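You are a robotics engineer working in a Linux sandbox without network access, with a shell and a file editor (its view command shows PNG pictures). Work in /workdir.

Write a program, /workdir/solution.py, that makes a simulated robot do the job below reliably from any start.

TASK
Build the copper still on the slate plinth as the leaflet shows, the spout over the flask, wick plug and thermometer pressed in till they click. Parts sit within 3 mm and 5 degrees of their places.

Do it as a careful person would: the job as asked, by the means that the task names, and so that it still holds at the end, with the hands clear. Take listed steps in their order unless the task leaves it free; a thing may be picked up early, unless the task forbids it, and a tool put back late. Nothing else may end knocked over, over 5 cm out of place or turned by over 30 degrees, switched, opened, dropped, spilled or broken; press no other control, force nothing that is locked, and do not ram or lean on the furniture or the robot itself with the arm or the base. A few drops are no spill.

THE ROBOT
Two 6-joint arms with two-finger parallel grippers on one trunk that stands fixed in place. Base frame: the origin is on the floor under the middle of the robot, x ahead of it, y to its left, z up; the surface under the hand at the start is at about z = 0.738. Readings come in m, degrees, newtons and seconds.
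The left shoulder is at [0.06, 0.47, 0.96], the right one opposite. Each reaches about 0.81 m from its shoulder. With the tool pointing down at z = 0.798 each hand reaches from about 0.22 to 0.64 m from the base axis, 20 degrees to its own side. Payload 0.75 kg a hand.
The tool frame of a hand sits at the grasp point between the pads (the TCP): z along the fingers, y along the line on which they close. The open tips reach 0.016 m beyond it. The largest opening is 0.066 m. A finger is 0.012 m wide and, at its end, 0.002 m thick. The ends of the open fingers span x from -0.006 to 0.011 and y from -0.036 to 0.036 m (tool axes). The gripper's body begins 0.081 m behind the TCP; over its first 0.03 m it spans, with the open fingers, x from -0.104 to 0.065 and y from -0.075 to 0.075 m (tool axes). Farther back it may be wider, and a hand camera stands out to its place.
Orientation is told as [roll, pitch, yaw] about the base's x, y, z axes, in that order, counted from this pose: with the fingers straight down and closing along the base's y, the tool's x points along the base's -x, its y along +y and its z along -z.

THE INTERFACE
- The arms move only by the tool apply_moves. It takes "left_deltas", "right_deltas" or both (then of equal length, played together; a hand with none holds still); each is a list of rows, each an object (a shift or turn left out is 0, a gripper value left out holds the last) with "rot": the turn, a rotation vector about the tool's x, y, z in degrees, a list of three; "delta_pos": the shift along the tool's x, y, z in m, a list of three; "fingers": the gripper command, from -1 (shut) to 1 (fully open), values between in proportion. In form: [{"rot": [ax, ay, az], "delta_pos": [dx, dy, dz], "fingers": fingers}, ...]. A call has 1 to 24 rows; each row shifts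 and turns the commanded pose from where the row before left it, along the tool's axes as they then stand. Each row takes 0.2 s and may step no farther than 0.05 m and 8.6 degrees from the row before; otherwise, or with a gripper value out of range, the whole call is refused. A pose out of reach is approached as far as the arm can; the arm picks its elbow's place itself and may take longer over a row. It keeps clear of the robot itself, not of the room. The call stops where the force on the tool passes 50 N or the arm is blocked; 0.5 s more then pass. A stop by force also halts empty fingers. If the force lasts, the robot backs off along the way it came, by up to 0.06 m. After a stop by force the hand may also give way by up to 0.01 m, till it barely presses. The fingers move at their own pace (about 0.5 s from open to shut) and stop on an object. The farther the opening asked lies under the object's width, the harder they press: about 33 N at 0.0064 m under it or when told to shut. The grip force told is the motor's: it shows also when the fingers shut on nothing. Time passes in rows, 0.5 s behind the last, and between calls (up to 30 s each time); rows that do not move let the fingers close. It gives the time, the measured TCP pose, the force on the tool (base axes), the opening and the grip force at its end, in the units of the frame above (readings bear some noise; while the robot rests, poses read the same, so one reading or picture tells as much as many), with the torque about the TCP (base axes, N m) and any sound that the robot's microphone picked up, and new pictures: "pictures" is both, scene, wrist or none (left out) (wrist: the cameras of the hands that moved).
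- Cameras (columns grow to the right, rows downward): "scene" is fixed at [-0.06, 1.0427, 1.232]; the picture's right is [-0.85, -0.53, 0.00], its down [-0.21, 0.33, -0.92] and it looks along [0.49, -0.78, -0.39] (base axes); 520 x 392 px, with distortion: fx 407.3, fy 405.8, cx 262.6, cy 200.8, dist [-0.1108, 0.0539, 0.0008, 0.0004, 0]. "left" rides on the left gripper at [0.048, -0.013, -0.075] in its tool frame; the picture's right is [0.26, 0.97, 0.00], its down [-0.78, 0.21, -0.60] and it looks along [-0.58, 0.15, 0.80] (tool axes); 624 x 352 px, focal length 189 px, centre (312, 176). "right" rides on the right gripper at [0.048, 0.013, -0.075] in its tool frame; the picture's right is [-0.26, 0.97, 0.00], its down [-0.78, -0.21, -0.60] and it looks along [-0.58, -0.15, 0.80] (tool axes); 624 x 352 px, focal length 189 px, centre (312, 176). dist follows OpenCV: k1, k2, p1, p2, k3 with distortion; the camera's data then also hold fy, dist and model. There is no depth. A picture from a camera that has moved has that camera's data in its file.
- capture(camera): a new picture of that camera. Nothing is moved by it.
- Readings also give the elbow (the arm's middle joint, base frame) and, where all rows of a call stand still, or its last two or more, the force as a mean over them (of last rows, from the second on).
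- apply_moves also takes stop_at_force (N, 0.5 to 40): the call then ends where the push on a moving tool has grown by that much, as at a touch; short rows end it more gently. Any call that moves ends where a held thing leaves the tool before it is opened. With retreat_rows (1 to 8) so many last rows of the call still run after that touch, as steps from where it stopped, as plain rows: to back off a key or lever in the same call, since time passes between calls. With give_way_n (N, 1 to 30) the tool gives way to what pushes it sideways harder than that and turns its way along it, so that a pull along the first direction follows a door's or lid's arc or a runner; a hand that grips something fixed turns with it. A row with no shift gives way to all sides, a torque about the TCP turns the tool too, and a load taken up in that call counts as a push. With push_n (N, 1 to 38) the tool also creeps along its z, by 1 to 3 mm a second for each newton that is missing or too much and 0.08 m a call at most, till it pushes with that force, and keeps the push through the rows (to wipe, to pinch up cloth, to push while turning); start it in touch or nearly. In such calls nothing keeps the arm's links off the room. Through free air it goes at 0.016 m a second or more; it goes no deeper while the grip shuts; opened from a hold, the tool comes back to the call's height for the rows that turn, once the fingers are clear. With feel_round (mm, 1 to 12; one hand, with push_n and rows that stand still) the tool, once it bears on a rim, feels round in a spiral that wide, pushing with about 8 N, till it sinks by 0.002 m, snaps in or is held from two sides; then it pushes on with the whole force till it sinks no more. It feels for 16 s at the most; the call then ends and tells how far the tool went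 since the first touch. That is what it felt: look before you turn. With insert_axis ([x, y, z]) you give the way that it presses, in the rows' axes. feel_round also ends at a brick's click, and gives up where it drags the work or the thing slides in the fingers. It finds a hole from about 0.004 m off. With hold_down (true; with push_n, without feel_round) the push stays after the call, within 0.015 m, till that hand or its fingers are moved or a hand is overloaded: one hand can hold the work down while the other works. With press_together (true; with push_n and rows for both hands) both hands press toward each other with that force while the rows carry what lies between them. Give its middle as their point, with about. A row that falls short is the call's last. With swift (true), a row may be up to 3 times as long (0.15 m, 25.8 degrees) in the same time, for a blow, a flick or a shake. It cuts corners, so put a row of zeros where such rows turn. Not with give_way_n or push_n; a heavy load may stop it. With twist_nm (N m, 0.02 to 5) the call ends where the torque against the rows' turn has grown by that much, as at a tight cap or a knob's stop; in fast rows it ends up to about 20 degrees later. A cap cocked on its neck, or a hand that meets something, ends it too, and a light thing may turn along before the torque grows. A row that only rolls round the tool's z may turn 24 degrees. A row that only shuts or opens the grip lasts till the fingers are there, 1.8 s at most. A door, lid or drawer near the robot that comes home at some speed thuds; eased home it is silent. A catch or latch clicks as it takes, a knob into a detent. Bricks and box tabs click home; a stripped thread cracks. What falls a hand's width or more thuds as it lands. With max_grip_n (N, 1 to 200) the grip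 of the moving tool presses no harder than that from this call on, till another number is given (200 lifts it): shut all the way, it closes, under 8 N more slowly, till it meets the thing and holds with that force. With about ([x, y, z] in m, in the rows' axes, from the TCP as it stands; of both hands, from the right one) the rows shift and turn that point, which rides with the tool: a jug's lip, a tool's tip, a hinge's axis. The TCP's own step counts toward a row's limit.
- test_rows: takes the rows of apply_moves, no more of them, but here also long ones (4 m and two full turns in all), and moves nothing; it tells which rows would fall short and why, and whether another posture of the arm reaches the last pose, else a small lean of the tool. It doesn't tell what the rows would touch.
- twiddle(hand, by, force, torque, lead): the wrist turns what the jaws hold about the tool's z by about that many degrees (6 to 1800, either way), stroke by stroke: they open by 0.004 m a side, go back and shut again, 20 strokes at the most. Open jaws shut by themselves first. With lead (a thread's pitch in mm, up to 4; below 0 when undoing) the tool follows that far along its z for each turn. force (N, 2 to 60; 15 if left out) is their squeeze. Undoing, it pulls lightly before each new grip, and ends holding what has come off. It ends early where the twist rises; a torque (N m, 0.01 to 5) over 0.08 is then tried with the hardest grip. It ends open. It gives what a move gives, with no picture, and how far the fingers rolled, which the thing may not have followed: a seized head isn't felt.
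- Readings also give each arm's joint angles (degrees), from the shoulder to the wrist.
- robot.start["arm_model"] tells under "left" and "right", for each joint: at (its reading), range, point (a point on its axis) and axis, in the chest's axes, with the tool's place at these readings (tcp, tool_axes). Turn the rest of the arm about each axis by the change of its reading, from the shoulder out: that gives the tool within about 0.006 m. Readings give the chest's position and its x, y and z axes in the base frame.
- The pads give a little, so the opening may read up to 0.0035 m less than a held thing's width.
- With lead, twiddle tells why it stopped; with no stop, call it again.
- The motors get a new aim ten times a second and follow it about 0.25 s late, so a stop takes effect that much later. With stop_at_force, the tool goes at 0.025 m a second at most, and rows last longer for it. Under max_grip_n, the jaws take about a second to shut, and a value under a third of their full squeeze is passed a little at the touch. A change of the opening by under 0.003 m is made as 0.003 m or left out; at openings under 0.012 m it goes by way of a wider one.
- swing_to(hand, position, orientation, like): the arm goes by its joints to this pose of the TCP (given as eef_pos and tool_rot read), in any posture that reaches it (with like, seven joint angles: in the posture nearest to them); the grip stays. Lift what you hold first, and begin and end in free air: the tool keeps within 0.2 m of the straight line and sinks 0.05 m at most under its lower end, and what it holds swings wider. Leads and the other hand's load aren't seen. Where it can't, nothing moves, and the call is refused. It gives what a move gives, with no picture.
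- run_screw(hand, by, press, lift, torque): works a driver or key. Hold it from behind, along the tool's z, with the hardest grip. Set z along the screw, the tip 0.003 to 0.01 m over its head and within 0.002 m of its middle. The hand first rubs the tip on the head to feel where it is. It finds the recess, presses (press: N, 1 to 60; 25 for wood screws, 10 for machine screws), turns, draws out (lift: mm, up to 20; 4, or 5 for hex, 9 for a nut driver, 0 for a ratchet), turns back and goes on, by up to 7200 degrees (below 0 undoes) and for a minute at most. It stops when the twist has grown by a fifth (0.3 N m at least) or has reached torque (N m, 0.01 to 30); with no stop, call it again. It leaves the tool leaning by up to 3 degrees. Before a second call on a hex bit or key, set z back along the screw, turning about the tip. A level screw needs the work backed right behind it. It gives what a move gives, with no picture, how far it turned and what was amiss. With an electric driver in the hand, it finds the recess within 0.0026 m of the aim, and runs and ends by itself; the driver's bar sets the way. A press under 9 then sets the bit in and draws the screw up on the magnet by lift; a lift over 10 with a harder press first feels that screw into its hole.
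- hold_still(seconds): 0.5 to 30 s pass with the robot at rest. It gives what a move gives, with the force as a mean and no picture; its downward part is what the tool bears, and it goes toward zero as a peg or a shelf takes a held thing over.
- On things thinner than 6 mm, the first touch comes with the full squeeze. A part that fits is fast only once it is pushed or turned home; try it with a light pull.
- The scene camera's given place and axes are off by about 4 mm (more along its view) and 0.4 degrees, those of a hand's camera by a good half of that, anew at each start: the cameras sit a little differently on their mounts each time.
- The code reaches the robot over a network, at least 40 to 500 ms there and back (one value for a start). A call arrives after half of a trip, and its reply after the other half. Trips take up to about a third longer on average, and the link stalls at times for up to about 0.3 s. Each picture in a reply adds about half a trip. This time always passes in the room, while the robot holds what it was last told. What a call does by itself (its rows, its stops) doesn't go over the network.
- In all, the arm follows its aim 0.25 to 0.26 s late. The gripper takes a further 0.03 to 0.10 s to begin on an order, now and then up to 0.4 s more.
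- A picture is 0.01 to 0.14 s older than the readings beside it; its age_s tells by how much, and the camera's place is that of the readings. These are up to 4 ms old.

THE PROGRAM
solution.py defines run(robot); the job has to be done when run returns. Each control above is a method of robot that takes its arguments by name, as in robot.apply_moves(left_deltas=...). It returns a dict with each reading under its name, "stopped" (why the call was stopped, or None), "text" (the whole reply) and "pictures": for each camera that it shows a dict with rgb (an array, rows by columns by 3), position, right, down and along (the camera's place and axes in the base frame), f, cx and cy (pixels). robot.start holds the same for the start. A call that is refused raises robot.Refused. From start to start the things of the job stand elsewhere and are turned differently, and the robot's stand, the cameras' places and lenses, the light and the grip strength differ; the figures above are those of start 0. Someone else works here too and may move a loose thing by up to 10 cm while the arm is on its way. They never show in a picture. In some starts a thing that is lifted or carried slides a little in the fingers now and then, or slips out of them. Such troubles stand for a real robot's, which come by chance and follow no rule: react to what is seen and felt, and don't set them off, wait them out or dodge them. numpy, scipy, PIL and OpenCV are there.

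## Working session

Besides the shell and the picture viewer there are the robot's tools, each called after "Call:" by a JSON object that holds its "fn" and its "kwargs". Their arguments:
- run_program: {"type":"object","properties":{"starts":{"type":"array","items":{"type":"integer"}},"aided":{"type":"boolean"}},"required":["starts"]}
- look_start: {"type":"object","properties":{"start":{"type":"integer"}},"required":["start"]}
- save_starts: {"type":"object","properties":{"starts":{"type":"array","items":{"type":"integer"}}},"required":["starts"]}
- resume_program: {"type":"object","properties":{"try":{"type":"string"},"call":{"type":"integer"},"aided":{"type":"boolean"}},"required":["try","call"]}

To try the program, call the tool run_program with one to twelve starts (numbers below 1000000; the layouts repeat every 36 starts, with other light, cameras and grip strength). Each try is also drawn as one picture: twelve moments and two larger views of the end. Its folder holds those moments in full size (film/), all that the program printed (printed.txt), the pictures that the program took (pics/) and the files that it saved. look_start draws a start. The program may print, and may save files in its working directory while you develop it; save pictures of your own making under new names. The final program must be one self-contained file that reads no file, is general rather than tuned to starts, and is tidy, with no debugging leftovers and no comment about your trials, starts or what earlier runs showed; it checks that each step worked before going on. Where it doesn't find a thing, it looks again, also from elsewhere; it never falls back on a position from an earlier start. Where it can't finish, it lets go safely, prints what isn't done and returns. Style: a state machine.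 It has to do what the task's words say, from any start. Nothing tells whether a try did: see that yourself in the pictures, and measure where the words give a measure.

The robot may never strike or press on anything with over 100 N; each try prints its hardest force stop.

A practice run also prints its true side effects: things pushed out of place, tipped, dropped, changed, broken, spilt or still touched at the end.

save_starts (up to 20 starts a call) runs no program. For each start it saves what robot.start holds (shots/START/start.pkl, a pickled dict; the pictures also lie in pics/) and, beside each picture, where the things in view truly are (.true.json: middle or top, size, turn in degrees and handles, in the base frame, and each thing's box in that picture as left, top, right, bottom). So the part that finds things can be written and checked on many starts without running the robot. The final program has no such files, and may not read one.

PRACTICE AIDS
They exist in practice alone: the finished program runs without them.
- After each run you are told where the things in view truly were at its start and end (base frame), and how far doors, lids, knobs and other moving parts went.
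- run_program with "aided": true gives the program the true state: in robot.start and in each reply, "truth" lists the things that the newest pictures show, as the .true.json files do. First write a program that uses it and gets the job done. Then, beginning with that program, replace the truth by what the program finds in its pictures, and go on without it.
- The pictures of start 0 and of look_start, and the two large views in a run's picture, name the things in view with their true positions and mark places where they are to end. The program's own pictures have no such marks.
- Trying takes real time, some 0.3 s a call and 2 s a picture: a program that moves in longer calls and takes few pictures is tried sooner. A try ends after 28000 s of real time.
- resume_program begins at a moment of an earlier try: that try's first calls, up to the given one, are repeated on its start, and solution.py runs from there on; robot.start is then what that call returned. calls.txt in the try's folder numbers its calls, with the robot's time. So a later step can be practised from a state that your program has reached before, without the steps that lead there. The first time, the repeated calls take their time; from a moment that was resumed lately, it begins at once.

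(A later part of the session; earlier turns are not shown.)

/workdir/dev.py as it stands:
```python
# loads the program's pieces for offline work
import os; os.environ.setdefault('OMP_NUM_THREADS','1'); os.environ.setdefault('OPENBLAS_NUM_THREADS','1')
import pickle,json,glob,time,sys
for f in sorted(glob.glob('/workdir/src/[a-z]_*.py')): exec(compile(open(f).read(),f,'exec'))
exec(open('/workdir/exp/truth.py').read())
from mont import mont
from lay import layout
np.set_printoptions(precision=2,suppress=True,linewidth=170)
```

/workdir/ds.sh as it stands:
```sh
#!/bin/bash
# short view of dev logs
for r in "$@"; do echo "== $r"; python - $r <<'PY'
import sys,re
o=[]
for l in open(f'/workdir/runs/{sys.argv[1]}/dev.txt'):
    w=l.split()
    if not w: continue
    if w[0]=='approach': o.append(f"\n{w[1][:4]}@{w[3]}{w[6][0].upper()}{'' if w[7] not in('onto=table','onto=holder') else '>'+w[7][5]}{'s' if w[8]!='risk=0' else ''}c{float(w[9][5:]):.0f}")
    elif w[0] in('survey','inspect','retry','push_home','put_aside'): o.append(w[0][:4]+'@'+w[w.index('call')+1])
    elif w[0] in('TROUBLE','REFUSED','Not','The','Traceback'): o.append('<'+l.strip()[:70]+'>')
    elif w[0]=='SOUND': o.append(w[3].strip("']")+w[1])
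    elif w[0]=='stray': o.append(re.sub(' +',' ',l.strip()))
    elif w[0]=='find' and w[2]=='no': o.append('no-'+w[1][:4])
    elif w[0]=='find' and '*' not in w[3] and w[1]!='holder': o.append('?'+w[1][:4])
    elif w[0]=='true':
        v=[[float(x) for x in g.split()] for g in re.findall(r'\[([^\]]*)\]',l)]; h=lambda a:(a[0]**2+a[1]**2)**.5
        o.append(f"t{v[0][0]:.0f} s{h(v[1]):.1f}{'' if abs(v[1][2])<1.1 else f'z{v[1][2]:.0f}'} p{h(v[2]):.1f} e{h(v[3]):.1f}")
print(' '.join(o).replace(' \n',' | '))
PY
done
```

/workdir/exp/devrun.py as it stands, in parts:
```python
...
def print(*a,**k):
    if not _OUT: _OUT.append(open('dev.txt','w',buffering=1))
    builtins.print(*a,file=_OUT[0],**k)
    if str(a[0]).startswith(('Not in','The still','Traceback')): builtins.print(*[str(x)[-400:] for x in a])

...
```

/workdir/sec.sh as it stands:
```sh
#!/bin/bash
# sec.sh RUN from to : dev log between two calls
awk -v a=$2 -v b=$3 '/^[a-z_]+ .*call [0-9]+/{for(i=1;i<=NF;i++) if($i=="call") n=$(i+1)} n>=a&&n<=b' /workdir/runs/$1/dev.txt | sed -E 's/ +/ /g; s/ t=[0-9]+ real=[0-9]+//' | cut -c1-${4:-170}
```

```bash
cd /workdir && cat exp/devrun.py
```

```text
# ======================= development wrapper
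import pickle, time, os, json, traceback
np.set_printoptions(precision=1, suppress=True, linewidth=170)
DEV=dict(aided=True, resume=None, stop=None)
#DEVOPTS
import builtins
_OUT=[]
def print(*a,**k):
    if not _OUT: _OUT.append(open('dev.txt','w',buffering=1))
    builtins.print(*a,file=_OUT[0],**k)
    if str(a[0]).startswith(('Not in','The still','Traceback')): builtins.print(*[str(x)[-400:] for x in a])

def overlay(view, bodies, k=2):
    im=cv2.resize((255*(view.rgb[:,:,::-1]/255.)**.75).astype(np.uint8),None,fx=k,fy=k,interpolation=cv2.INTER_CUBIC)
    for b in bodies:
        e=Edges(view,b,[o for o in bodies if o is not b]); s=e.support(view)
        for (x,y),q in zip((e.uv+.5)*k-.5,s): cv2.circle(im,(int(round(x)),int(round(y))),0,(255,255,0) if q>.4 else (255,0,255),-1)
    return im[::-1,::-1].copy()

class Logged:
    def __init__(s, robot):
        s.r=robot; s.start=robot.start; s.Refused=robot.Refused; s.log=[]; s.n=0; s.truth={}; s.fresh={}; s.pic=None; s.t=0; s.centres={}
        s.see(robot.start)
    def see(s,r):
        if r.get('truth'):
            s.fresh=true_poses(r['truth']); s.truth.update(s.fresh); s.raw=r['truth']; s.centres.update({NAME[t['name']]:t['centre'] for t in s.raw if t['name'] in NAME})
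    def __getattr__(s, name):
        if name.startswith('__'): raise AttributeError(name)
        def f(**k):
            try: r=getattr(s.r,name)(**k)
            except s.Refused as e: print('  REFUSED',name,str(e)[:300]); raise
            s.n+=1; s.t=r.get('time_s',s.t)
            if k.get('pictures'): s.see(r); s.pic=r['pictures']['left' if 'left_deltas' in k else 'right']
            if r.get('stopped') or 'out of reach' in r['text']: print('  STOPPED',s.n,r.get('stopped'),[l for l in r['text'].split('\n') if 'reach' in l])
            snd=[l for l in r['text'].split('\n') if 'sound' in l.lower() or 'heard' in l.lower() or 'click' in l.lower() or 'thud' in l.lower()]
            if snd: print('  SOUND',s.n,snd)
            s.log.append((s.n,name,k,{a:b for a,b in r.items() if a!='pictures'})); return r
        return f

LOOKS=[]; NOTES=[]
_fit=fit
def fit(view,body,*a,**k):
    m=_fit(view,body,*a,**k)
    if len(NOTES)<60: NOTES.append((body.name,None if m is None else (round(float(m.support),2),m.count,round(m.surprise))))
    return m
_look=World.look
def look(self,arm,slack=None):
    NOTES.clear(); t0=time.process_time(); view,seen=_look(self,arm,slack); R=self.robot; t1=time.process_time()
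    LOOKS.append(dict(n=R.n,hand=arm.hand,pic=R.pic,camera=view.camera,clear=(view.clear>0),bodies={b.name:b.T for b in self.bodies()},truth=dict(R.fresh),raw=getattr(R,'raw',None),state=STATE[0],q=[a.q for a in self.arms],opening=[a.opening for a in self.arms],tools=[a.T for a in self.arms],mounts=[a.camera.local for a in self.arms],floor=self.table.T[2,3],step=JOB[0].step and JOB[0].step.name))
    l=LOOKS.pop(); l['clear']=cv2.imencode('.png',l['clear'].astype(np.uint8))[1]; l['pic']=dict(l['pic'],rgb=cv2.imencode('.png',l['pic']['rgb'])[1]); os.makedirs('looks',exist_ok=True); pickle.dump(l,open(f'looks/{R.n:04d}.pkl','wb'))
    j=JOB[0]; focus=[j.step.name,j.step.base] if j.step else []
    o=' '.join(f'{n[:4]}{m}' for n,m in NOTES if n in focus or (m and m[0]<.3 and m[1]>50))
    if j.step and j.step.name in R.fresh:
        ref='plinth' if STATE[0] in('approach','grasp','lift') else j.step.base
        if ref in R.truth:
            e=(j.part.T[:3,3]-self.things[ref].T[:3,3])-(R.truth[j.step.name][:3,3]-R.truth[ref][:3,3]); o+=f' | err vs {ref[:4]} {e*1e3}'
        o+=f" tilt {angle_between(j.part.T[:3,2],UP):.1f}/{[t['tilt'] for t in R.raw if NAME.get(t['name'])==j.step.name]}"
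    print(f'   look {R.n} {arm.hand[0]} {t1-t0:.1f}s',o.replace(', ',','))
    return view,seen
World.look=look
_settle=Arm.settle
def settle(self,goal,point,*a,**k):
    n=self.robot.n; r=_settle(self,goal,point,*a,**k); m=self.miss(goal,apply(self.T,point)); print(f'   settle {self.robot.n-n}x',m[:3]*1e3,np.degrees(m[3:])); return r
Arm.settle=settle
_line=Arm.line
def line(self,goal,pace=.5,learn=True):
    _line(self,goal,pace,learn)
    if not learn: m=self.miss(goal,self.T[:3,3]); print(f'   line {self.robot.n} at',JOB[0].offset() if self.load else np.r_[m[:3]*1e3,np.degrees(m[3:])],f'behind {-m[2]*1e3:.1f}','F',self.wrench[:3])
Arm.line=line
_push=Arm.push
def push(self,force,point,anchor):
    r=_push(self,force,point,anchor); print(f'   push {self.robot.n} at',JOB[0].offset() if self.load else (self.T[:3,3]-anchor[:3,3])*1e3,f'F {self.bearing():.1f} {self.wrench[2]}'); return r
Arm.push=push
OFF=lambda a: JOB[0].offset() if a.load else (apply(a.T,[.0036,0,.016])-apply(JOB[0].part.T,[0,0,JOB[0].step.head*MM]))/MM
_sink=Arm.sink; _command=Arm.command; TRACE=[]
def command(self,aims,pace=1.):
    r=_command(self,aims,pace)
    if TRACE: TRACE.append('%.1f,%.1f,%.1f(o%.2f F%.1f)'%(*OFF(self),self.aim[1]-self.q[1]-self.lead[0,1],self.bearing()))
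    return r
Arm.command=command
def sink(self,point,drop):
    TRACE.append('%.1f,%.1f,%.1f(F%.1f)'%(*OFF(self),self.bearing()))
    try: r=_sink(self,point,drop); print(f'   sink {self.robot.n} {r}',*TRACE); return r
    finally: TRACE.clear()
Arm.sink=sink
_travel=Arm.travel
def travel(self,route):
    _travel(self,route); print(f'   travel {self.hand[0]} {len(route)} ->',np.round(self.angles),'off',self.angles-route[-1])
Arm.travel=travel
_stray=World.stray
def stray(self,thing,views):
    r=_stray(self,thing,views)
    if r is not None: print('   stray',thing.name,(r.T[:3,3]-thing.T[:3,3])*1e3,round(angle_between(r.T[:3,2],thing.T[:3,2])))
    if STATE[0]!='check': return r
    R=self.robot; st=JOB[0].step
    if st.name in R.fresh and st.base in R.truth and (not JOB[0].leg or JOB[0].leg.final): print('   true seat',st.name[:4],[t['tilt'] for t in R.raw if NAME.get(t['name'])==st.name],(R.truth[st.name][:3,3]-R.truth[st.base][:3,3])@R.truth['plinth'][:3,:3]*1e3-st.seat[:3,3]*1e3,'pl',(apply(inv(R.truth['plinth']),R.truth[st.name][:3,3])-(inv(self.things['plinth'].T)@drawn_place(self,st))[:3,3])*1e3,'est',(thing.T[:3,3]-drawn_place(self,st)[:3,3])@R.truth['plinth'][:3,:3]*1e3)
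    return r
World.stray=stray
STATE=['']; JOB=[None]; GROUND=[None,None]

_picture=World.picture
def picture(self,arm):
    v=_picture(self,arm); R=self.robot; v.n=R.n
    if STATE[0]=='survey':
        os.makedirs('sv',exist_ok=True); pickle.dump(dict(n=R.n,hand=arm.hand,q=[a.q for a in self.arms],opening=[a.opening for a in self.arms],pic=dict(R.pic,rgb=cv2.imencode('.png',R.pic['rgb'])[1]),truth=getattr(R,'raw',None)),open(f'sv/{R.n:04d}.pkl','wb'))
    return v
World.picture=picture
def star(W,b):
    R=W.robot
    if b.name not in R.centres or 'plinth' not in R.truth: return ''
    d=np.linalg.norm(apply(W.things['plinth'].T@inv(R.truth['plinth']),R.centres[b.name])-b.middle)
    return f'*{d*1e3:.0f}mm' if d<.03 else ''
def told(W,f): return f'{f.contrast*100:.0f},{f.support*100:.0f}@{f.body.middle[0]*100:.0f},{f.body.middle[1]*100:.0f}t{angle_between(f.body.T[:3,2],UP):.0f}'+star(W,f.body)
FINDS=[]
_finds=Finder.finds
def finds(self,thing,rests):
    r=_finds(self,thing,rests); FINDS.extend(r); return r
Finder.finds=finds
_locate=Job.locate
def locate(self,finder,thing):
    FINDS.clear(); t0=time.process_time(); r=_locate(self,finder,thing)
    print('   find',thing.name,'YES' if thing.known else 'no',star(self.world,thing.body) if thing.known else '',*[told(self.world,f) for f in FINDS],f'{time.process_time()-t0:.0f}s'); return r
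Job.locate=locate
_review=World.review
def review(self,views):
    r=_review(self,views); print('   review',len(views),[t.name for t in r]); return r
World.review=review
def run(robot):
    R=Logged(robot)
    import sys,types; m=types.ModuleType(__name__); m.__dict__.update(globals()); sys.modules[__name__]=m
    if DEV['resume']:
        job,name,R.truth,g=pickle.load(open(DEV['resume'],'rb')); job.world.robot=R; job.world.ground=g and pickle.load(open(os.path.join(os.path.dirname(DEV['resume']),os.path.basename(g)),'rb'))
        for n,t in job.world.things.items(): t.shape=SHAPES[n]
        for a in job.world.arms: a.robot=R
        R.n=int(DEV['resume'].split('ck_')[1].split('_')[0])
    else: job=Job(R); name='begin'
    JOB[0]=job
    os.makedirs('ck',exist_ok=True); t0=time.time()
    try:
        state=getattr(job,name)
        while state:
            name=state.__name__.replace('aided_',''); STATE[0]=name
            print(f"{name} {job.step.name if job.step else ''} call {R.n} t={R.t:.0f} real={time.time()-t0:.0f}"+(f' {job.leg.arm.hand} onto={job.leg.onto.name} risk={job.step.risk:.0f} cost={job.leg.cost:.1f} q={np.round(job.leg.pick)}' if name=='approach' else ''))
            job.world.robot=None
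            for a in job.world.arms: a.robot=None
            for t in job.world.things.values(): t.shape=None
            views,job.views,lead,job.lead,ground,job.world.ground=job.views,[],job.lead,None,job.world.ground,None
            if ground is not GROUND[0]: GROUND[:]=[ground,os.path.abspath(f'ck/ground_{R.n}.pkl')]; pickle.dump(ground,open(GROUND[1],'wb'))
            try: pickle.dump((job,name,R.truth,GROUND[1]),open(f'ck/ck_{R.n}_{name}.pkl','wb'))
            except Exception as e: print('no ck',e)
            job.views,job.lead,job.world.ground=views,lead,ground
            for n,t in job.world.things.items(): t.shape=SHAPES[n]
            job.world.robot=R
            for a in job.world.arms: a.robot=R
            if DEV['stop'] and job.step and (job.step.name,name)==tuple(DEV['stop']): break
            try: state=state()
            except Trouble as t: print('TROUBLE',R.n,name,t); state=job.recover
    except Exception: print(traceback.format_exc())
    finally:
        pickle.dump(R.log,open('log.pkl','wb'))
```

```bash
cd /workdir && cat > z.py <<'E'
import re,glob,collections
base={'burner':'plin','flask':'plin','pillar':'plin','wick':'burn','stove':'plin','boiler':'stov','sieve':'boil','column':'boil','dome':'colu','cooler':'pill','coil':'cool','pipe':'dome','thermometer':'pipe'}
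for f in sorted(glob.glob('runs/02[1-5]*/dev.txt')):
    st=None; bad=collections.Counter(); tot=collections.Counter()
    for l in open(f):
        w=l.split()
        if not w: continue
        if 'call' in w and not l.startswith(' '): st=w[0]; part=w[1]
        if w[0]=='look' and st in('align','insert','lower','retry','press'):
            m=re.findall(base[part]+r'\(([-\d.]+),(\d+)',l)
            tot[part]+=1
            if m and float(m[0][0])<0.27 and int(m[0][1])>50: bad[part]+=1
    print(f,dict(bad))
E
python z.py; ./ds.sh 025_start73 025_start72
```

```text
runs/021_start38/dev.txt {}
runs/021_start46/dev.txt {}
runs/021_start48/dev.txt {}
runs/021_start57/dev.txt {}
runs/021_start64/dev.txt {}
runs/022_start46/dev.txt {}
runs/023_start38/dev.txt {}
runs/023_start53/dev.txt {'thermometer': 5}
runs/023_start57/dev.txt {}
runs/023_start64/dev.txt {}
runs/023_start67/dev.txt {}
runs/024_start37/dev.txt {}
runs/024_start38/dev.txt {}
runs/024_start40/dev.txt {}
runs/024_start41/dev.txt {}
runs/024_start57/dev.txt {}
runs/025_start72/dev.txt {}
runs/025_start73/dev.txt {'pipe': 2}
runs/025_start75/dev.txt {}
runs/025_start78/dev.txt {}
runs/025_start79/dev.txt {'cooler': 3}
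== 025_start73
surv@6 no-cool no-hold no-pipe no-wick no-wick no-wick insp@50 | burn@58Lc3 t0 s1.3 p1.3 e0.6 | flas@107Rc1 t0 s0.6 p0.6 e0.3 | pill@154Rc1 <TROUBLE 171 carry the right arm fell short (stopped in row 5 (right ha> surv@174 | pill@219Rc1 t0 s0.7 p0.7 e0.4 | wick@269Rc5 snap314 t1 s0.0 p1.1 e0.6 | stov@322Lc2 t0 s1.3 p1.3 e0.5 | boil@379Lc1 t0 s1.0 p1.3 e1.1 | siev@440Rc2 <TROUBLE 445 approach the sieve is not where it was> surv@447 | siev@492Lc1 t0 s1.0 p0.7 e0.8 | colu@537Lc1 t0 s0.0 p1.3 e0.4 | dome@592Lc1 t0 s0.0 p0.3 e0.4 | cool@635Rc3 t0 s0.3 p1.1 e0.2 | coil@692Rc1 t0 s0.8 p1.6 e0.1 | pipe@748Rc2 retr@784 retr@799 retr@818 retr@838 stray pipe [ 0. 13.8 3.9] 17 t16 s67.3z-11 p66.7 e1.7 | pipe@871Lc1 stray pipe [ 1.3 -1. 1.3] 4 t4 s0.8z5 p2.6 e0.3 | pipe@944Lc1 stray pipe [ 3.9 14.7 4.4] 17 t17 s67.8z-11 p68.3 e0.1 | pipe@995Lc1 stray pipe [ 5.7 -6.7 -1.4] 6 t4 s1.4z5 p3.2 e0.6 | pipe@1049Lc1 stray pipe [-9.4 14.4 4.1] 16 t17 s67.1z-11 p66.5 e3.2 | pipe@1104Lc2 t0 s0.7 p2.0 e0.5 | ther@1153Rc1 snap1204 t0 s0.4 p2.3 e0.4 <The still is built.>
== 025_start72
surv@6 no-hold no-pipe no-flas no-wick no-flas no-wick no-flas no-wick insp@50 no-wick no-wick insp@56 | burn@64Lc1 t0 s0.5 p0.5 e0.4 | flas@118Rc1 t0 s1.2 p1.2 e0.2 | pill@175Lc1 t0 s0.4 p0.4 e0.5 | wick@230R>tc6 | wick@264Lc1 retr@307 retr@326 t4 s1.0z8 p2.4 e0.5 | wick@356Lc1 snap399 t0 s0.0 p0.7 e0.7 | stov@407Lc2 t0 s0.7 p0.7 e0.6 | boil@466Lc1 t0 s1.4 p1.4 e0.4 | siev@525Lc1 t0 s0.0 p1.5 e0.6 | colu@578Lc1 t0 s0.0 p1.5 e0.5 | dome@626Lc1 t0 s0.0 p2.1 e0.9 | cool@680Lc3 t0 s0.8 p0.4 e1.1 | coil@736Rc3 retr@790 t0 s1.7 p2.8 e4.0 | coil@835Lc1 t0 s0.8 p0.8 e0.2 | pipe@893Rc8 t0 s0.3 p2.3 e0.7 | ther@944R>tc5 | ther@972Lc1 snap1017 t0 s0.3 p2.4 e0.9 <The still is built.>
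```

```bash
cd /workdir && ./sec.sh 025_start73 748 1052 175 | grep -v "^ travel\|^choose\|^check\|^release"
```

```text
approach pipe call 748 right onto=dome risk=0 cost=1.9 q=[ 9. 22. 110. 32. 49. -104.]
 look 754 r 0.2s pipe(0.75,169,3) dome(0.46,31,1) | err vs plin [ 4. -0.6 0.8] tilt 0.3/[0]
grasp pipe call 754
 look 756 r 0.2s pipe(0.75,177,3) dome(0.5,33,0) | err vs plin [ 3.9 -0.6 0.9] tilt 0.3/[0]
 settle 1x [ 0.3 -0.3 -1.6] [-0.2 0.5 -0.3]
 settle 1x [ 0.1 -0.5 0.6] [ 0.1 -0. -0.1]
lift pipe call 760
 look 762 r 0.1s pipe(0.44,177,4) hold(0.13,168,7) | err vs plin [-15.8 55.9 12.1] tilt 0.2/[14]
carry pipe call 762
 look 765 r 0.1s pipe(0.4,171,1) dome(0.63,110,0) | err vs dome [-18. 57.2 11.3] tilt 0.2/[14]
align pipe call 765
 look 769 l 0.2s pipe(0.1,187,9) hold(0.29,195,45) dome(0.46,121,1) | err vs dome [-18. 57.2 11.3] tilt 0.2/[14]
 settle 2x [ 0.3 -0.7 -1.9] [0.1 0. 0.3]
 look 773 r 0.1s pipe(0.42,170,0) dome(0.67,88,1) | err vs dome [-18. 57.6 10.8] tilt 0.1/[14]
 look 774 l 0.2s hold(0.16,176,7) pipe(0.09,166,2) dome(0.47,118,0) | err vs dome [-18.1 57.7 10.8] tilt 0.1/[14]
insert pipe call 774
 look 777 r 0.2s pipe(0.44,172,0) dome(0.69,74,0) | err vs dome [-17.7 57.4 11.2] tilt 0.4/[13]
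 look 778 l 0.2s hold(0.15,175,4) pipe(0.12,164,3) dome(0.48,107,1) | err vs dome [-17.7 57.4 11.2] tilt 0.4/[13]
 settle 1x [0.1 0.1 0.9] [ 0.2 -0.1 -0.1]
 sink 784 True -0.2,-0.2,15.1(F-0.6) -0.5,-0.3,11.2(o-0.12 F-2.1) 0.4,0.6,10.8(o0.10 F0.1) -0.2,0.5,9.1(o0.13 F1.6) -0.1,0.5,9.1(o0.39 F2.8) 0.1,0.9,9.1(o0.58 F6.6)
retry pipe call 784
 look 786 r 0.1s pipe(0.41,177,1) dome(0.64,86,2) | err vs dome [-18.6 59.3 11. ] tilt 0.2/[14]
 look 787 l 0.2s hold(0.14,174,4) pipe(0.11,166,2) dome(0.49,120,4) | err vs dome [-18.6 59.3 11.1] tilt 0.2/[14]
insert pipe call 787
 look 790 r 0.2s pipe(0.41,178,0) dome(0.67,85,0) | err vs dome [-17.7 59.2 10. ] tilt 0.4/[14]
 look 791 l 0.2s hold(0.15,182,12) pipe(0.08,159,4) dome(0.5,123,3) | err vs dome [-17.7 59.1 10. ] tilt 0.4/[14]
 settle 1x [-0.1 -0.1 -1.6] [ 0. -0.1 0. ]
 sink 794 False 0.0,-0.4,17.6(F-2.3) 0.1,-0.3,14.7(o0.24 F-0.4) -0.2,-0.4,8.6(o-0.36 F-1.5)
lower pipe call 794
 line 795 at [-0.2 -0.5 8.2] behind 4.7 F [5.9 8.3 0.9]
 sink 799 True -0.2,-0.5,8.2(F-0.3) 0.0,-0.4,8.2(o0.14 F2.0) 0.6,0.3,8.3(o0.37 F4.2) 0.9,1.3,8.4(o0.20 F7.4) 1.2,2.3,8.5(o0.45 F8.0)
retry pipe call 799
 look 801 r 0.1s pipe(0.42,171,1) dome(0.59,68,15) | err vs dome [-17.7 59.6 10.5] tilt 0.6/[14]
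 look 802 l 0.2s hold(0.15,180,13) pipe(0.08,166,9) dome(0.39,112,20) | err vs dome [-17.7 59.6 10.5] tilt 0.6/[14]
insert pipe call 802
 look 805 r 0.2s pipe(0.46,170,1) dome(0.62,73,12) | err vs dome [-17.1 57.8 10.5] tilt 0.3/[13]
 look 806 l 0.2s hold(0.16,185,19) pipe(0.08,160,3) dome(0.43,113,21) | err vs dome [-17.1 57.7 10.6] tilt 0.3/[13]
 settle 6x [ 0.3 -0.3 0.1] [ 0.1 -0.3 -0.4]
 sink 815 False -0.4,-0.3,15.9(F-3.0) -0.6,0.4,14.9(o0.12 F-1.4) -0.0,0.3,11.4(o-0.02 F-3.8) -0.2,-0.3,8.4(o-0.18 F-3.1)
lower pipe call 815
 line 816 at [1.1 0.9 8.2] behind 4.7 F [6.3 7.4 1.9]
 sink 818 True 1.1,0.9,8.2(F0.6) 1.1,-0.1,8.2(o0.33 F-0.6) 1.5,0.4,8.3(o0.53 F1.7)
retry pipe call 818
 look 820 r 0.2s pipe(0.44,168,0) dome(0.64,77,7) | err vs dome [-16.4 61. 10.5] tilt 0.4/[14]
 look 821 l 0.2s hold(0.14,175,5) pipe(0.08,167,5) dome(0.5,126,16) | err vs dome [-17.7 58.5 10.7] tilt 0.4/[14]
insert pipe call 821
 look 824 r 0.2s pipe(0.48,168,0) dome(0.71,65,3) | err vs dome [-18.1 58.1 9.9] tilt 0.6/[13]
 look 825 l 0.2s hold(0.12,176,4) pipe(0.1,158,5) dome(0.49,115,7) | err vs dome [-18.1 58. 10. ] tilt 0.6/[13]
 settle 5x [-0.5 0.1 1.3] [0.3 0. 0.1]
 sink 833 False -0.0,-0.6,14.7(F0.1) -0.1,-0.8,13.9(o0.26 F0.1) 0.5,0.3,11.8(o0.32 F-0.4) 0.1,-0.3,8.7(o0.28 F-0.5)
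lower pipe call 833
 line 834 at [ 1.1 -0. 8.5] behind 5.0 F [6.4 6.9 1.4]
 sink 838 True 1.1,-0.0,8.5(F0.1) 2.2,0.0,8.6(o0.28 F3.3) 2.2,0.1,8.6(o0.24 F3.4) 2.2,0.1,8.6(o0.50 F4.7) 2.2,1.0,8.8(o0.76 F7.4)
retry pipe call 838
 look 840 r 0.1s pipe(0.45,165,0) dome(0.73,72,1) | err vs dome [-17.1 59.7 10.1] tilt 0.4/[13]
 look 841 l 0.2s hold(0.13,178,4) pipe(0.09,171,6) dome(0.5,122,11) | err vs dome [-18.1 58. 10.2] tilt 0.4/[13]
insert pipe call 841
 look 844 r 0.1s pipe(0.41,169,0) dome(0.68,82,2) | err vs dome [-17.6 58.9 10.6] tilt 0.4/[13]
 look 845 l 0.2s hold(0.12,171,3) pipe(0.09,183,8) dome(0.51,123,11) | err vs dome [-17.9 58.1 10.6] tilt 0.4/[13]
 settle 4x [ 0.2 -0. -0.1] [ 0.3 -0.1 -0. ]
 sink 851 False -0.7,-0.5,16.1(F-1.4) -0.4,-0.1,14.9(o0.15 F-1.0) -1.3,-1.0,8.8(o-0.19 F-2.9)
lower pipe call 851
 line 852 at [ 1.4 -1.9 7.6] behind 4.1 F [5.6 7.3 1.5]
 sink 853 False 1.4,-1.9,7.6(F0.4) 1.5,-2.4,3.3(o-0.04 F-1.9)
 look 854 r 0.1s pipe(0.45,162,0) dome(0.5,67,8) | err vs dome [-16.2 59.1 10.9] tilt 0.4/[13]
 look 855 l 0.2s hold(0.13,180,5) pipe(0.09,150,2) dome(0.36,110,15) | err vs dome [-16.2 59. 11. ] tilt 0.3/[13]
 settle 9x [-0.6 1.6 0.2] [ 0.1 -0.5 0.2]
 sink 864 False 1.0,-1.9,1.1(F-0.8)
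 look 868 r 0.1s pipe(0.31,145,14) dome(0.73,58,1) | err vs dome [-17.3 62.1 11.4] tilt 0.0/[16]
 look 869 l 0.2s pipe(0.11,194,3) hold(0.09,176,0) dome(0.57,101,2) | err vs dome [-17.3 62.1 11.4] tilt 0.0/[16]
 stray pipe [ 0. 13.8 3.9] 17
 true seat pipe [16] [ 66.9 7.5 -11.4] pl [ 66.1 9. -11.9] est [ 1.7 -0.2 1.9]
 look 870 r 0.1s pipe(0.5,149,13) dome(0.7,61,0) | err vs dome [-15.7 82.1 13.4] tilt 17.7/[16]
 look 871 l 0.2s hold(0.08,168,0) pipe(0.41,178,16) dome(0.57,106,1) | err vs dome [-15.5 78.5 15.5] tilt 16.6/[16]
approach pipe call 871 left onto=dome risk=0 cost=1.4 q=[-59. 36. 46. 8. 87. 5.]
 look 876 l 0.3s pipe(0.64,107,3) pipe(0.67,115,2) dome(0.55,77,1) | err vs plin [-19.6 78.1 18.1] tilt 16.5/[16]
grasp pipe call 876
 look 878 l 0.2s pipe(0.67,147,4) dome(0.59,87,2) | err vs plin [-20.4 78. 18.2] tilt 16.4/[16]
 settle 5x [0.7 0.5 2.4] [-0.2 -0.5 0.2]
 settle 3x [-0.6 -0.2 -1.1] [ 0.1 0.2 -0.1]
lift pipe call 888
 look 890 l 0.2s dome(0.48,119,3) pipe(0.59,85,1) | err vs plin [-20.2 77.8 19.8] tilt 17.3/[17]
carry pipe call 890
 look 893 l 0.2s dome(0.54,129,3) hold(0.18,146,13) pipe(0.58,86,0) | err vs dome [ 0.9 -0.7 0.3] tilt 0.4/[1]
align pipe call 893
 look 898 r 0.2s pipe(0.48,259,2) dome(0.69,113,5) | err vs dome [0.6 0.1 0.6] tilt 0.9/[1]
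 settle 3x [0.3 0.3 0.2] [0.3 0. 0.1]
 look 903 l 0.2s dome(0.59,129,1) hold(0.15,138,13) pipe(0.59,88,0) | err vs dome [ 0.6 -0.8 -0.4] tilt 0.2/[0]
 look 904 r 0.2s pipe(0.41,294,1) dome(0.71,110,4) | err vs dome [ 0.6 -0.7 -0.3] tilt 0.2/[0]
insert pipe call 904
 look 907 l 0.2s dome(0.6,126,2) hold(0.14,112,6) pipe(0.54,85,0) | err vs dome [ 0.2 -0.4 0. ] tilt 0.3/[0]
 look 908 r 0.2s pipe(0.42,299,0) dome(0.66,107,3) | err vs dome [ 0.2 -0.4 0. ] tilt 0.3/[0]
 settle 12x [-0.2 -1.4 0.7] [ 0.2 0.1 -0.1]
 sink 924 False 0.1,1.6,15.3(F-3.2) 0.8,0.6,12.8(o-0.07 F-1.2) 1.3,1.0,10.9(o0.01 F-1.4) 0.9,0.6,9.8(o0.15 F0.1) 1.2,0.3,7.7(o0.14 F1.2)
lower pipe call 924
 line 925 at [ 1. -1.3 7.7] behind 4.2 F [ 4.6 -5. 0.5]
 sink 929 False 1.0,-1.3,7.7(F-0.8) 1.0,-0.9,6.3(o0.26 F0.7) 2.0,-2.4,6.1(o0.10 F0.5) 2.2,-2.6,5.4(o0.24 F2.7) 2.7,-3.5,4.1(o0.47 F2.9)
 look 930 l 0.2s dome(0.15,121,7) hold(0.1,114,5) pipe(0.58,76,1) | err vs dome [ 1.5 -2.4 -2.4] tilt 0.7/[3]
 look 931 r 0.2s pipe(0.19,262,7) coil(0.21,118,1) dome(0.33,123,34) | err vs dome [ 1.5 -2.3 -2.5] tilt 0.6/[3]
 settle 5x [-0.2 0.1 -1.5] [-0.1 -0.6 -0.6]
 sink 937 False 0.3,-0.1,2.8(F-0.9) 0.8,-1.2,2.1(o0.10 F0.6)
 look 941 l 0.2s pipe(0.49,160,22) hold(0.22,112,8) dome(0.63,85,1) | err vs dome [-0.2 -0.9 -5.1] tilt 0.1/[4]
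 look 942 r 0.2s pipe(0.13,298,6) dome(0.72,84,3) | err vs dome [-0.2 -0.9 -5.1] tilt 0.1/[4]
 stray pipe [ 1.3 -1. 1.3] 4
 true seat pipe [4] [0.5 0.6 5. ] pl [-1.3 2.2 4.5] est [0.3 0.1 1.8]
 look 943 l 0.2s pipe(0.63,157,0) hold(0.11,112,1) dome(0.7,73,0) | err vs dome [ 1.2 -1.7 -4. ] tilt 4.0/[4]
 look 944 r 0.2s pipe(0.42,305,1) dome(0.69,88,3) | err vs dome [ 1.8 -2.2 -4.3] tilt 4.4/[4]
approach pipe call 944 left onto=dome risk=0 cost=0.8 q=[-55. 28. 60. -0. 75. 2.]
 look 950 l 0.2s pipe(0.7,126,1) dome(0.57,86,1) hold(0.11,64,0) | err vs plin [-0.9 -3.5 -1.9] tilt 4.4/[4]
grasp pipe call 950
 look 952 l 0.2s pipe(0.7,124,0) dome(0.55,88,1) hold(0.11,60,0) | err vs plin [-0.9 -3.5 -1.8] tilt 4.4/[4]
 settle 2x [0. 0.1 0.5] [-0.3 -0. -0. ]
 settle 1x [-0.8 0.2 -0.8] [ 0.3 0.1 -0.1]
lift pipe call 957
 look 959 l 0.3s dome(0.46,124,1) hold(0.12,122,0) pipe(0.25,74,2) pipe(0.54,75,7) | err vs plin [-20.1 62.2 16.3] tilt 2.2/[14]
carry pipe call 959
 look 961 l 0.2s dome(0.51,129,2) hold(0.15,145,3) pipe(0.55,78,1) | err vs dome [-16.8 61.2 11.7] tilt 0.6/[12]
align pipe call 961
 look 966 r 0.2s dome(0.7,118,3) pipe(0.22,136,2) | err vs dome [-16.9 61.2 11.8] tilt 0.6/[12]
 settle 1x [ 0.4 -0.5 -0.4] [ 0.1 -0.1 -0. ]
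 look 969 l 0.3s dome(0.52,122,1) pipe(0.51,76,0) | err vs dome [-17.3 61.8 10.5] tilt 0.1/[11]
 look 970 r 0.2s pipe(0.15,268,8) dome(0.69,115,3) | err vs dome [-17.3 61.8 10.4] tilt 0.1/[11]
insert pipe call 970
 look 973 l 0.3s dome(0.5,118,1) pipe(0.48,74,0) | err vs dome [-16.8 61.7 9.2] tilt 0.1/[10]
 look 974 r 0.2s pipe(0.13,263,2) dome(0.68,116,3) | err vs dome [-16.8 61.7 9.2] tilt 0.1/[10]
 settle 7x [-0.2 -0.3 -1.2] [-0.2 0.1 0.2]
 sink 984 False 0.1,0.4,17.2(F-2.3) 0.8,-0.4,15.1(o0.02 F1.8) 1.0,-0.4,9.8(o-0.52 F1.2) 1.3,-0.7,4.7(o-0.11 F0.7)
lower pipe call 984
 look 985 l 0.2s dome(0.21,93,5) pipe(0.61,64,4) | err vs dome [-0.7 0.5 3.3] tilt 2.2/[2]
 look 986 r 0.2s pipe(0.21,311,7) dome(0.47,115,42) | err vs dome [-0.7 0.6 3.3] tilt 2.2/[2]
 settle 2x [-0.2 0.2 -0.3] [-0.2 -0.3 -0.2]
 sink 988 False 0.2,-0.2,1.6(F0.8)
 look 992 l 0.2s pipe(0.16,109,4) dome(0.57,86,8) | err vs dome [-16.4 64.6 11.2] tilt 0.0/[17]
 look 993 r 0.2s pipe(0.12,349,10) dome(0.56,102,22) | err vs dome [-16.4 64.6 11.2] tilt 0.0/[17]
 stray pipe [ 3.9 14.7 4.4] 17
 true seat pipe [17] [ 67.5 6.2 -11.2] pl [ 67.8 8.5 -11.7] est [-0. 0.1 1.9]
 look 994 l 0.2s pipe(0.63,121,1) dome(0.58,88,5) pill(0.27,51,1) | err vs dome [-13.4 79.3 15.7] tilt 18.0/[17]
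 look 995 r 0.2s pipe(0.53,304,4) dome(0.57,96,15) | err vs dome [-12.8 78.3 15.6] tilt 17.4/[17]
approach pipe call 995 left onto=dome risk=0 cost=1.4 q=[-60. 36. 47. 10. 86. 6.]
 look 1001 l 0.2s pipe(0.71,120,1) dome(0.58,75,10) | err vs plin [-16.4 79.2 18. ] tilt 17.4/[17]
grasp pipe call 1001
 look 1003 l 0.2s pipe(0.69,127,2) dome(0.56,82,8) | err vs plin [-16.5 79.4 18.1] tilt 17.5/[17]
 settle 1x [0.5 0.6 1.5] [ 0.3 -0.3 0.1]
 settle 0x [ 0.3 0.6 -0.3] [ 0.2 -0.4 0.3]
lift pipe call 1006
 look 1008 l 0.2s dome(0.47,127,4) pipe(0.59,81,0) | err vs plin [-15.8 80.2 18.8] tilt 18.2/[18]
carry pipe call 1008
 look 1011 l 0.2s dome(0.53,133,0) hold(0.14,117,5) pipe(0.54,83,0) | err vs dome [ 0.2 -1.6 -0.9] tilt 0.6/[1]
align pipe call 1011
 look 1016 r 0.2s pipe(0.49,238,1) dome(0.69,108,4) | err vs dome [-0.1 -1. -0.3] tilt 0.6/[1]
 settle 0x [-0.1 -0.7 -0.6] [0.1 0.2 0.1]
 look 1018 l 0.2s dome(0.59,131,2) hold(0.1,100,0) pipe(0.59,80,0) | err vs dome [ 0.6 -1.3 -0.2] tilt 0.4/[0]
 look 1019 r 0.2s pipe(0.42,294,0) dome(0.67,115,3) | err vs dome [ 0.5 -1.2 -0.1] tilt 0.4/[0]
insert pipe call 1019
 look 1022 l 0.2s dome(0.63,115,3) hold(0.09,99,0) pipe(0.53,78,0) | err vs dome [ 0.3 -1.1 -0. ] tilt 0.3/[0]
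 look 1023 r 0.2s pipe(0.42,281,0) dome(0.62,117,3) | err vs dome [ 0.3 -1.1 0.1] tilt 0.2/[1]
 settle 5x [ 0.3 -0.4 2.2] [0.1 0.2 0.1]
 sink 1032 False -0.4,0.5,13.8(F-3.0) 0.2,0.7,13.3(o0.22 F-0.5) 0.3,1.1,9.9(o0.16 F-2.0) 0.8,0.5,9.4(o0.39 F-0.5) 0.7,0.6,7.9(o0.51 F0.8)
lower pipe call 1032
 line 1033 at [ 1.3 -0.4 7.3] behind 3.8 F [ 4.5 -5.3 0.5]
 sink 1037 False 1.3,-0.4,7.3(F-0.5) 1.7,-0.6,6.7(o0.37 F2.6) 1.5,-0.4,5.5(o0.53 F1.0) 1.5,-0.5,5.3(o0.75 F2.9) 2.4,-0.2,1.5(o0.54 F0.7)
 look 1038 l 0.2s dome(0.37,104,11) hold(0.1,88,0) pipe(0.52,71,2) | err vs dome [ 0.3 0.1 -4.3] tilt 0.2/[4]
 look 1039 r 0.2s pipe(0.16,240,12) dome(0.52,106,22) | err vs dome [-0.1 0.7 -4.6] tilt 0.3/[4]
 settle 3x [-0.4 0.1 0.5] [-0.2 -0.4 -0. ]
 sink 1042 False 0.1,-0.0,0.8(F-1.4)
 look 1046 l 0.2s pipe(0.47,124,5) dome(0.64,90,2) hold(0.09,72,0) | err vs dome [-0.5 0.8 -5. ] tilt 0.0/[4]
 look 1047 r 0.2s pipe(0.15,290,10) dome(0.62,105,3) | err vs dome [-0.5 0.8 -5. ] tilt 0.0/[4]
 stray pipe [ 5.7 -6.7 -1.4] 6
 true seat pipe [4] [1.3 0.5 5. ] pl [1.6 2.8 4.5] est [-0.4 0.4 1.8]
 look 1048 l 0.2s pipe(0.62,119,0) dome(0.64,91,1) hold(0.1,79,0) | err vs dome [ 5.7 -6.8 -6.6] tilt 6.6/[4]
 look 1049 r 0.2s pipe(0.42,313,7) dome(0.62,106,3) | err vs dome [ 4.2 -3.1 -4.7] tilt 5.4/[4]
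approach pipe call 1049 left onto=dome risk=0 cost=0.8 q=[-55. 28. 61. 0. 74. 4.]
 look 1055 l 0.3s pipe(0.6,126,1) pipe(0.61,123,1) dome(0.63,87,2) hold(0.1,68,0) | err vs plin [ 0.8 -2.5 -2.3] tilt 5.3/[4]
```

```bash
cd /workdir && for r in runs/01[6-9]* runs/02*; do [ -f $r/dev.txt ] && ./ds.sh $(basename $r) | tr '|' '\n' | grep "pipe@" | sed "s/^/$(basename $r)/" | cut -c1-130; done; cat ov.py | head -30; python ov.py 025_start73 pipe 150 2 907,908,930,931 both
```

```text
021_start46 pipe@680R>hc11 t-48 s0.0z10 p236.5 e238.9 
021_start46 pipe@734Rc8 t-0 s0.0z10 p1.5 e1.1 
021_start48 pipe@740Rc3 retr@778 t-0 s0.0z10 p2.3 e1.4 
023_start53 pipe@1051Rc5 t0 s0.4 p0.6 e0.5 
023_start64 pipe@1024R>hc6 stray pipe [17.9 -3.8 -5.1] 2 
023_start64 pipe@1080Rc4 t0 s0.9 p1.3 e1.8 
023_start67 pipe@718Rc8 t0 s1.2 p0.9 e1.3 
024_start38 pipe@848Rc2 t0 s0.5 p1.2 e0.4 
024_start40 pipe@705Rc3 t0 s0.5 p2.1 e0.6 
024_start41 pipe@671Rc4 <TROUBLE 687 lift the right arm fell short (stopped in row 5 (right han> surv@690 no-pipe no-ther insp@733
025_start72 pipe@893Rc8 t0 s0.3 p2.3 e0.7 
025_start73 pipe@748Rc2 retr@784 retr@799 retr@818 retr@838 stray pipe [ 0. 13.8 3.9] 17 t16 s67.3z-11 p66.7 e1.7 
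025_start73 pipe@871Lc1 stray pipe [ 1.3 -1. 1.3] 4 t4 s0.8z5 p2.6 e0.3 
025_start73 pipe@944Lc1 stray pipe [ 3.9 14.7 4.4] 17 t17 s67.8z-11 p68.3 e0.1 
025_start73 pipe@995Lc1 stray pipe [ 5.7 -6.7 -1.4] 6 t4 s1.4z5 p3.2 e0.6 
025_start73 pipe@1049Lc1 stray pipe [-9.4 14.4 4.1] 16 t17 s67.1z-11 p66.5 e3.2 
025_start73 pipe@1104Lc2 t0 s0.7 p2.0 e0.5 
from dev import *
def pic(l): return dict(l['pic'],rgb=cv2.imdecode(l['pic']['rgb'],1))
def looks(run): return [pickle.load(open(f,'rb')) for f in sorted(glob.glob(sorted(glob.glob(f'/workdir/runs/{run}')+glob.glob(f'/workdir/runs/{run}_*'))[0]+'/looks/*.pkl'))]
def mkview(l):
    v=View(pic(l),l['camera']); c=cv2.imdecode(l['clear'],0)
    v.clear=np.minimum(cv2.distanceTransform(c,cv2.DIST_L2,3),99); v.ridges*= (v.clear>3)[...,None].astype(np.int16)
    return v
def bodies(l): return [Body(n,SHAPES[n],T) for n,T in l['bodies'].items()]
def crop(v,point,half=50,k=5,bs=(),gamma=.7,dots=True):
    uv=v.pixels(apply(inv(v.camera),point)); x,y=np.round(uv).astype(int)
    pad=cv2.copyMakeBorder(v.rgb,400,400,400,400,cv2.BORDER_CONSTANT)
    x=int(np.clip(x,-300,900)); y=int(np.clip(y,-300,650))
    im=pad[y+400-half:y+400+half,x+400-half:x+400+half]
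    im=cv2.resize((255*(im[:,:,::-1]/255.)**gamma).astype(np.uint8),None,fx=k,fy=k,interpolation=cv2.INTER_CUBIC)
    if dots:
      for b in bs:
        e=Edges(v,b,[o for o in bs if o is not b]); s=e.support(v)
        for (a,c),q in zip((e.uv-[x-half,y-half]+.5)*k-.5,s): cv2.circle(im,(int(round(a)),int(round(c))),1 if k>3 else 0,(255,255,0) if q>.4 else (255,0,255),-1)
    return im[::-1,::-1].copy()
def label(im,t):
    cv2.putText(im,str(t),(3,14),0,.5,(0,255,255)); return im
if __name__=='__main__':
    run,name,half,k=sys.argv[1],sys.argv[2],int(sys.argv[3]),int(sys.argv[4]); ns=[int(a) for a in sys.argv[5:] if a.isdigit()]
    L=looks(run); ims=[]
    for l in L:
        if l['n'] in ns:
            v=mkview(l); bs=bodies(l); p=[b for b in bs if b.name==name][0].middle
            if 'both' in sys.argv: ims.append(label(crop(v,p,half,k,bs,dots=False),l['n']))
            ims.append(label(crop(v,p,half,k,bs,dots='raw' not in sys.argv),l['n']))
    mont(ims,max(1,1600//(2*half*k)),'v/o.png')Traceback (most recent call last):
  File "<stdin>", line 6, in <module>
ValueError: could not convert string to float: '.'
Traceback (most recent call last):
  File "<stdin>", line 6, in <module>
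ValueError: could not convert string to float: '.'
Traceback (most recent call last):
  File "<stdin>", line 6, in <module>
ValueError: could not convert string to float: ''
Traceback (most recent call last):
  File "<stdin>", line 6, in <module>
ValueError: could not convert string to float: '.'
Traceback (most recent call last):
  File "<stdin>", line 6, in <module>
ValueError: could not convert string to float: '.'
Traceback (most recent call last):
  File "<stdin>", line 6, in <module>
ValueError: could not convert string to float: ''
Traceback (most recent call last):
  File "<stdin>", line 6, in <module>
ValueError: could not convert string to float: ''
Traceback (most recent call last):
  File "<stdin>", line 6, in <module>
ValueError: could not convert string to float: '.'
Traceback (most recent call last):
  File "/workdir/ov.py", line 30, in <module>
    mont(ims,max(1,1600//(2*half*k)),'v/o.png')
    ~~~~^^^^^^^^^^^^^^^^^^^^^^^^^^^^^^^^^^^^^^^
  File "/workdir/mont.py", line 4, in mont
    h=max(i.shape[0] for i in ims);w=max(i.shape[1] for i in ims)
ValueError: max() iterable argument is empty
```

```bash
cd /workdir && python ov.py 025_start73 pipe 190 2 907 908 930 931 941 942
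```

```text
(no output)
```

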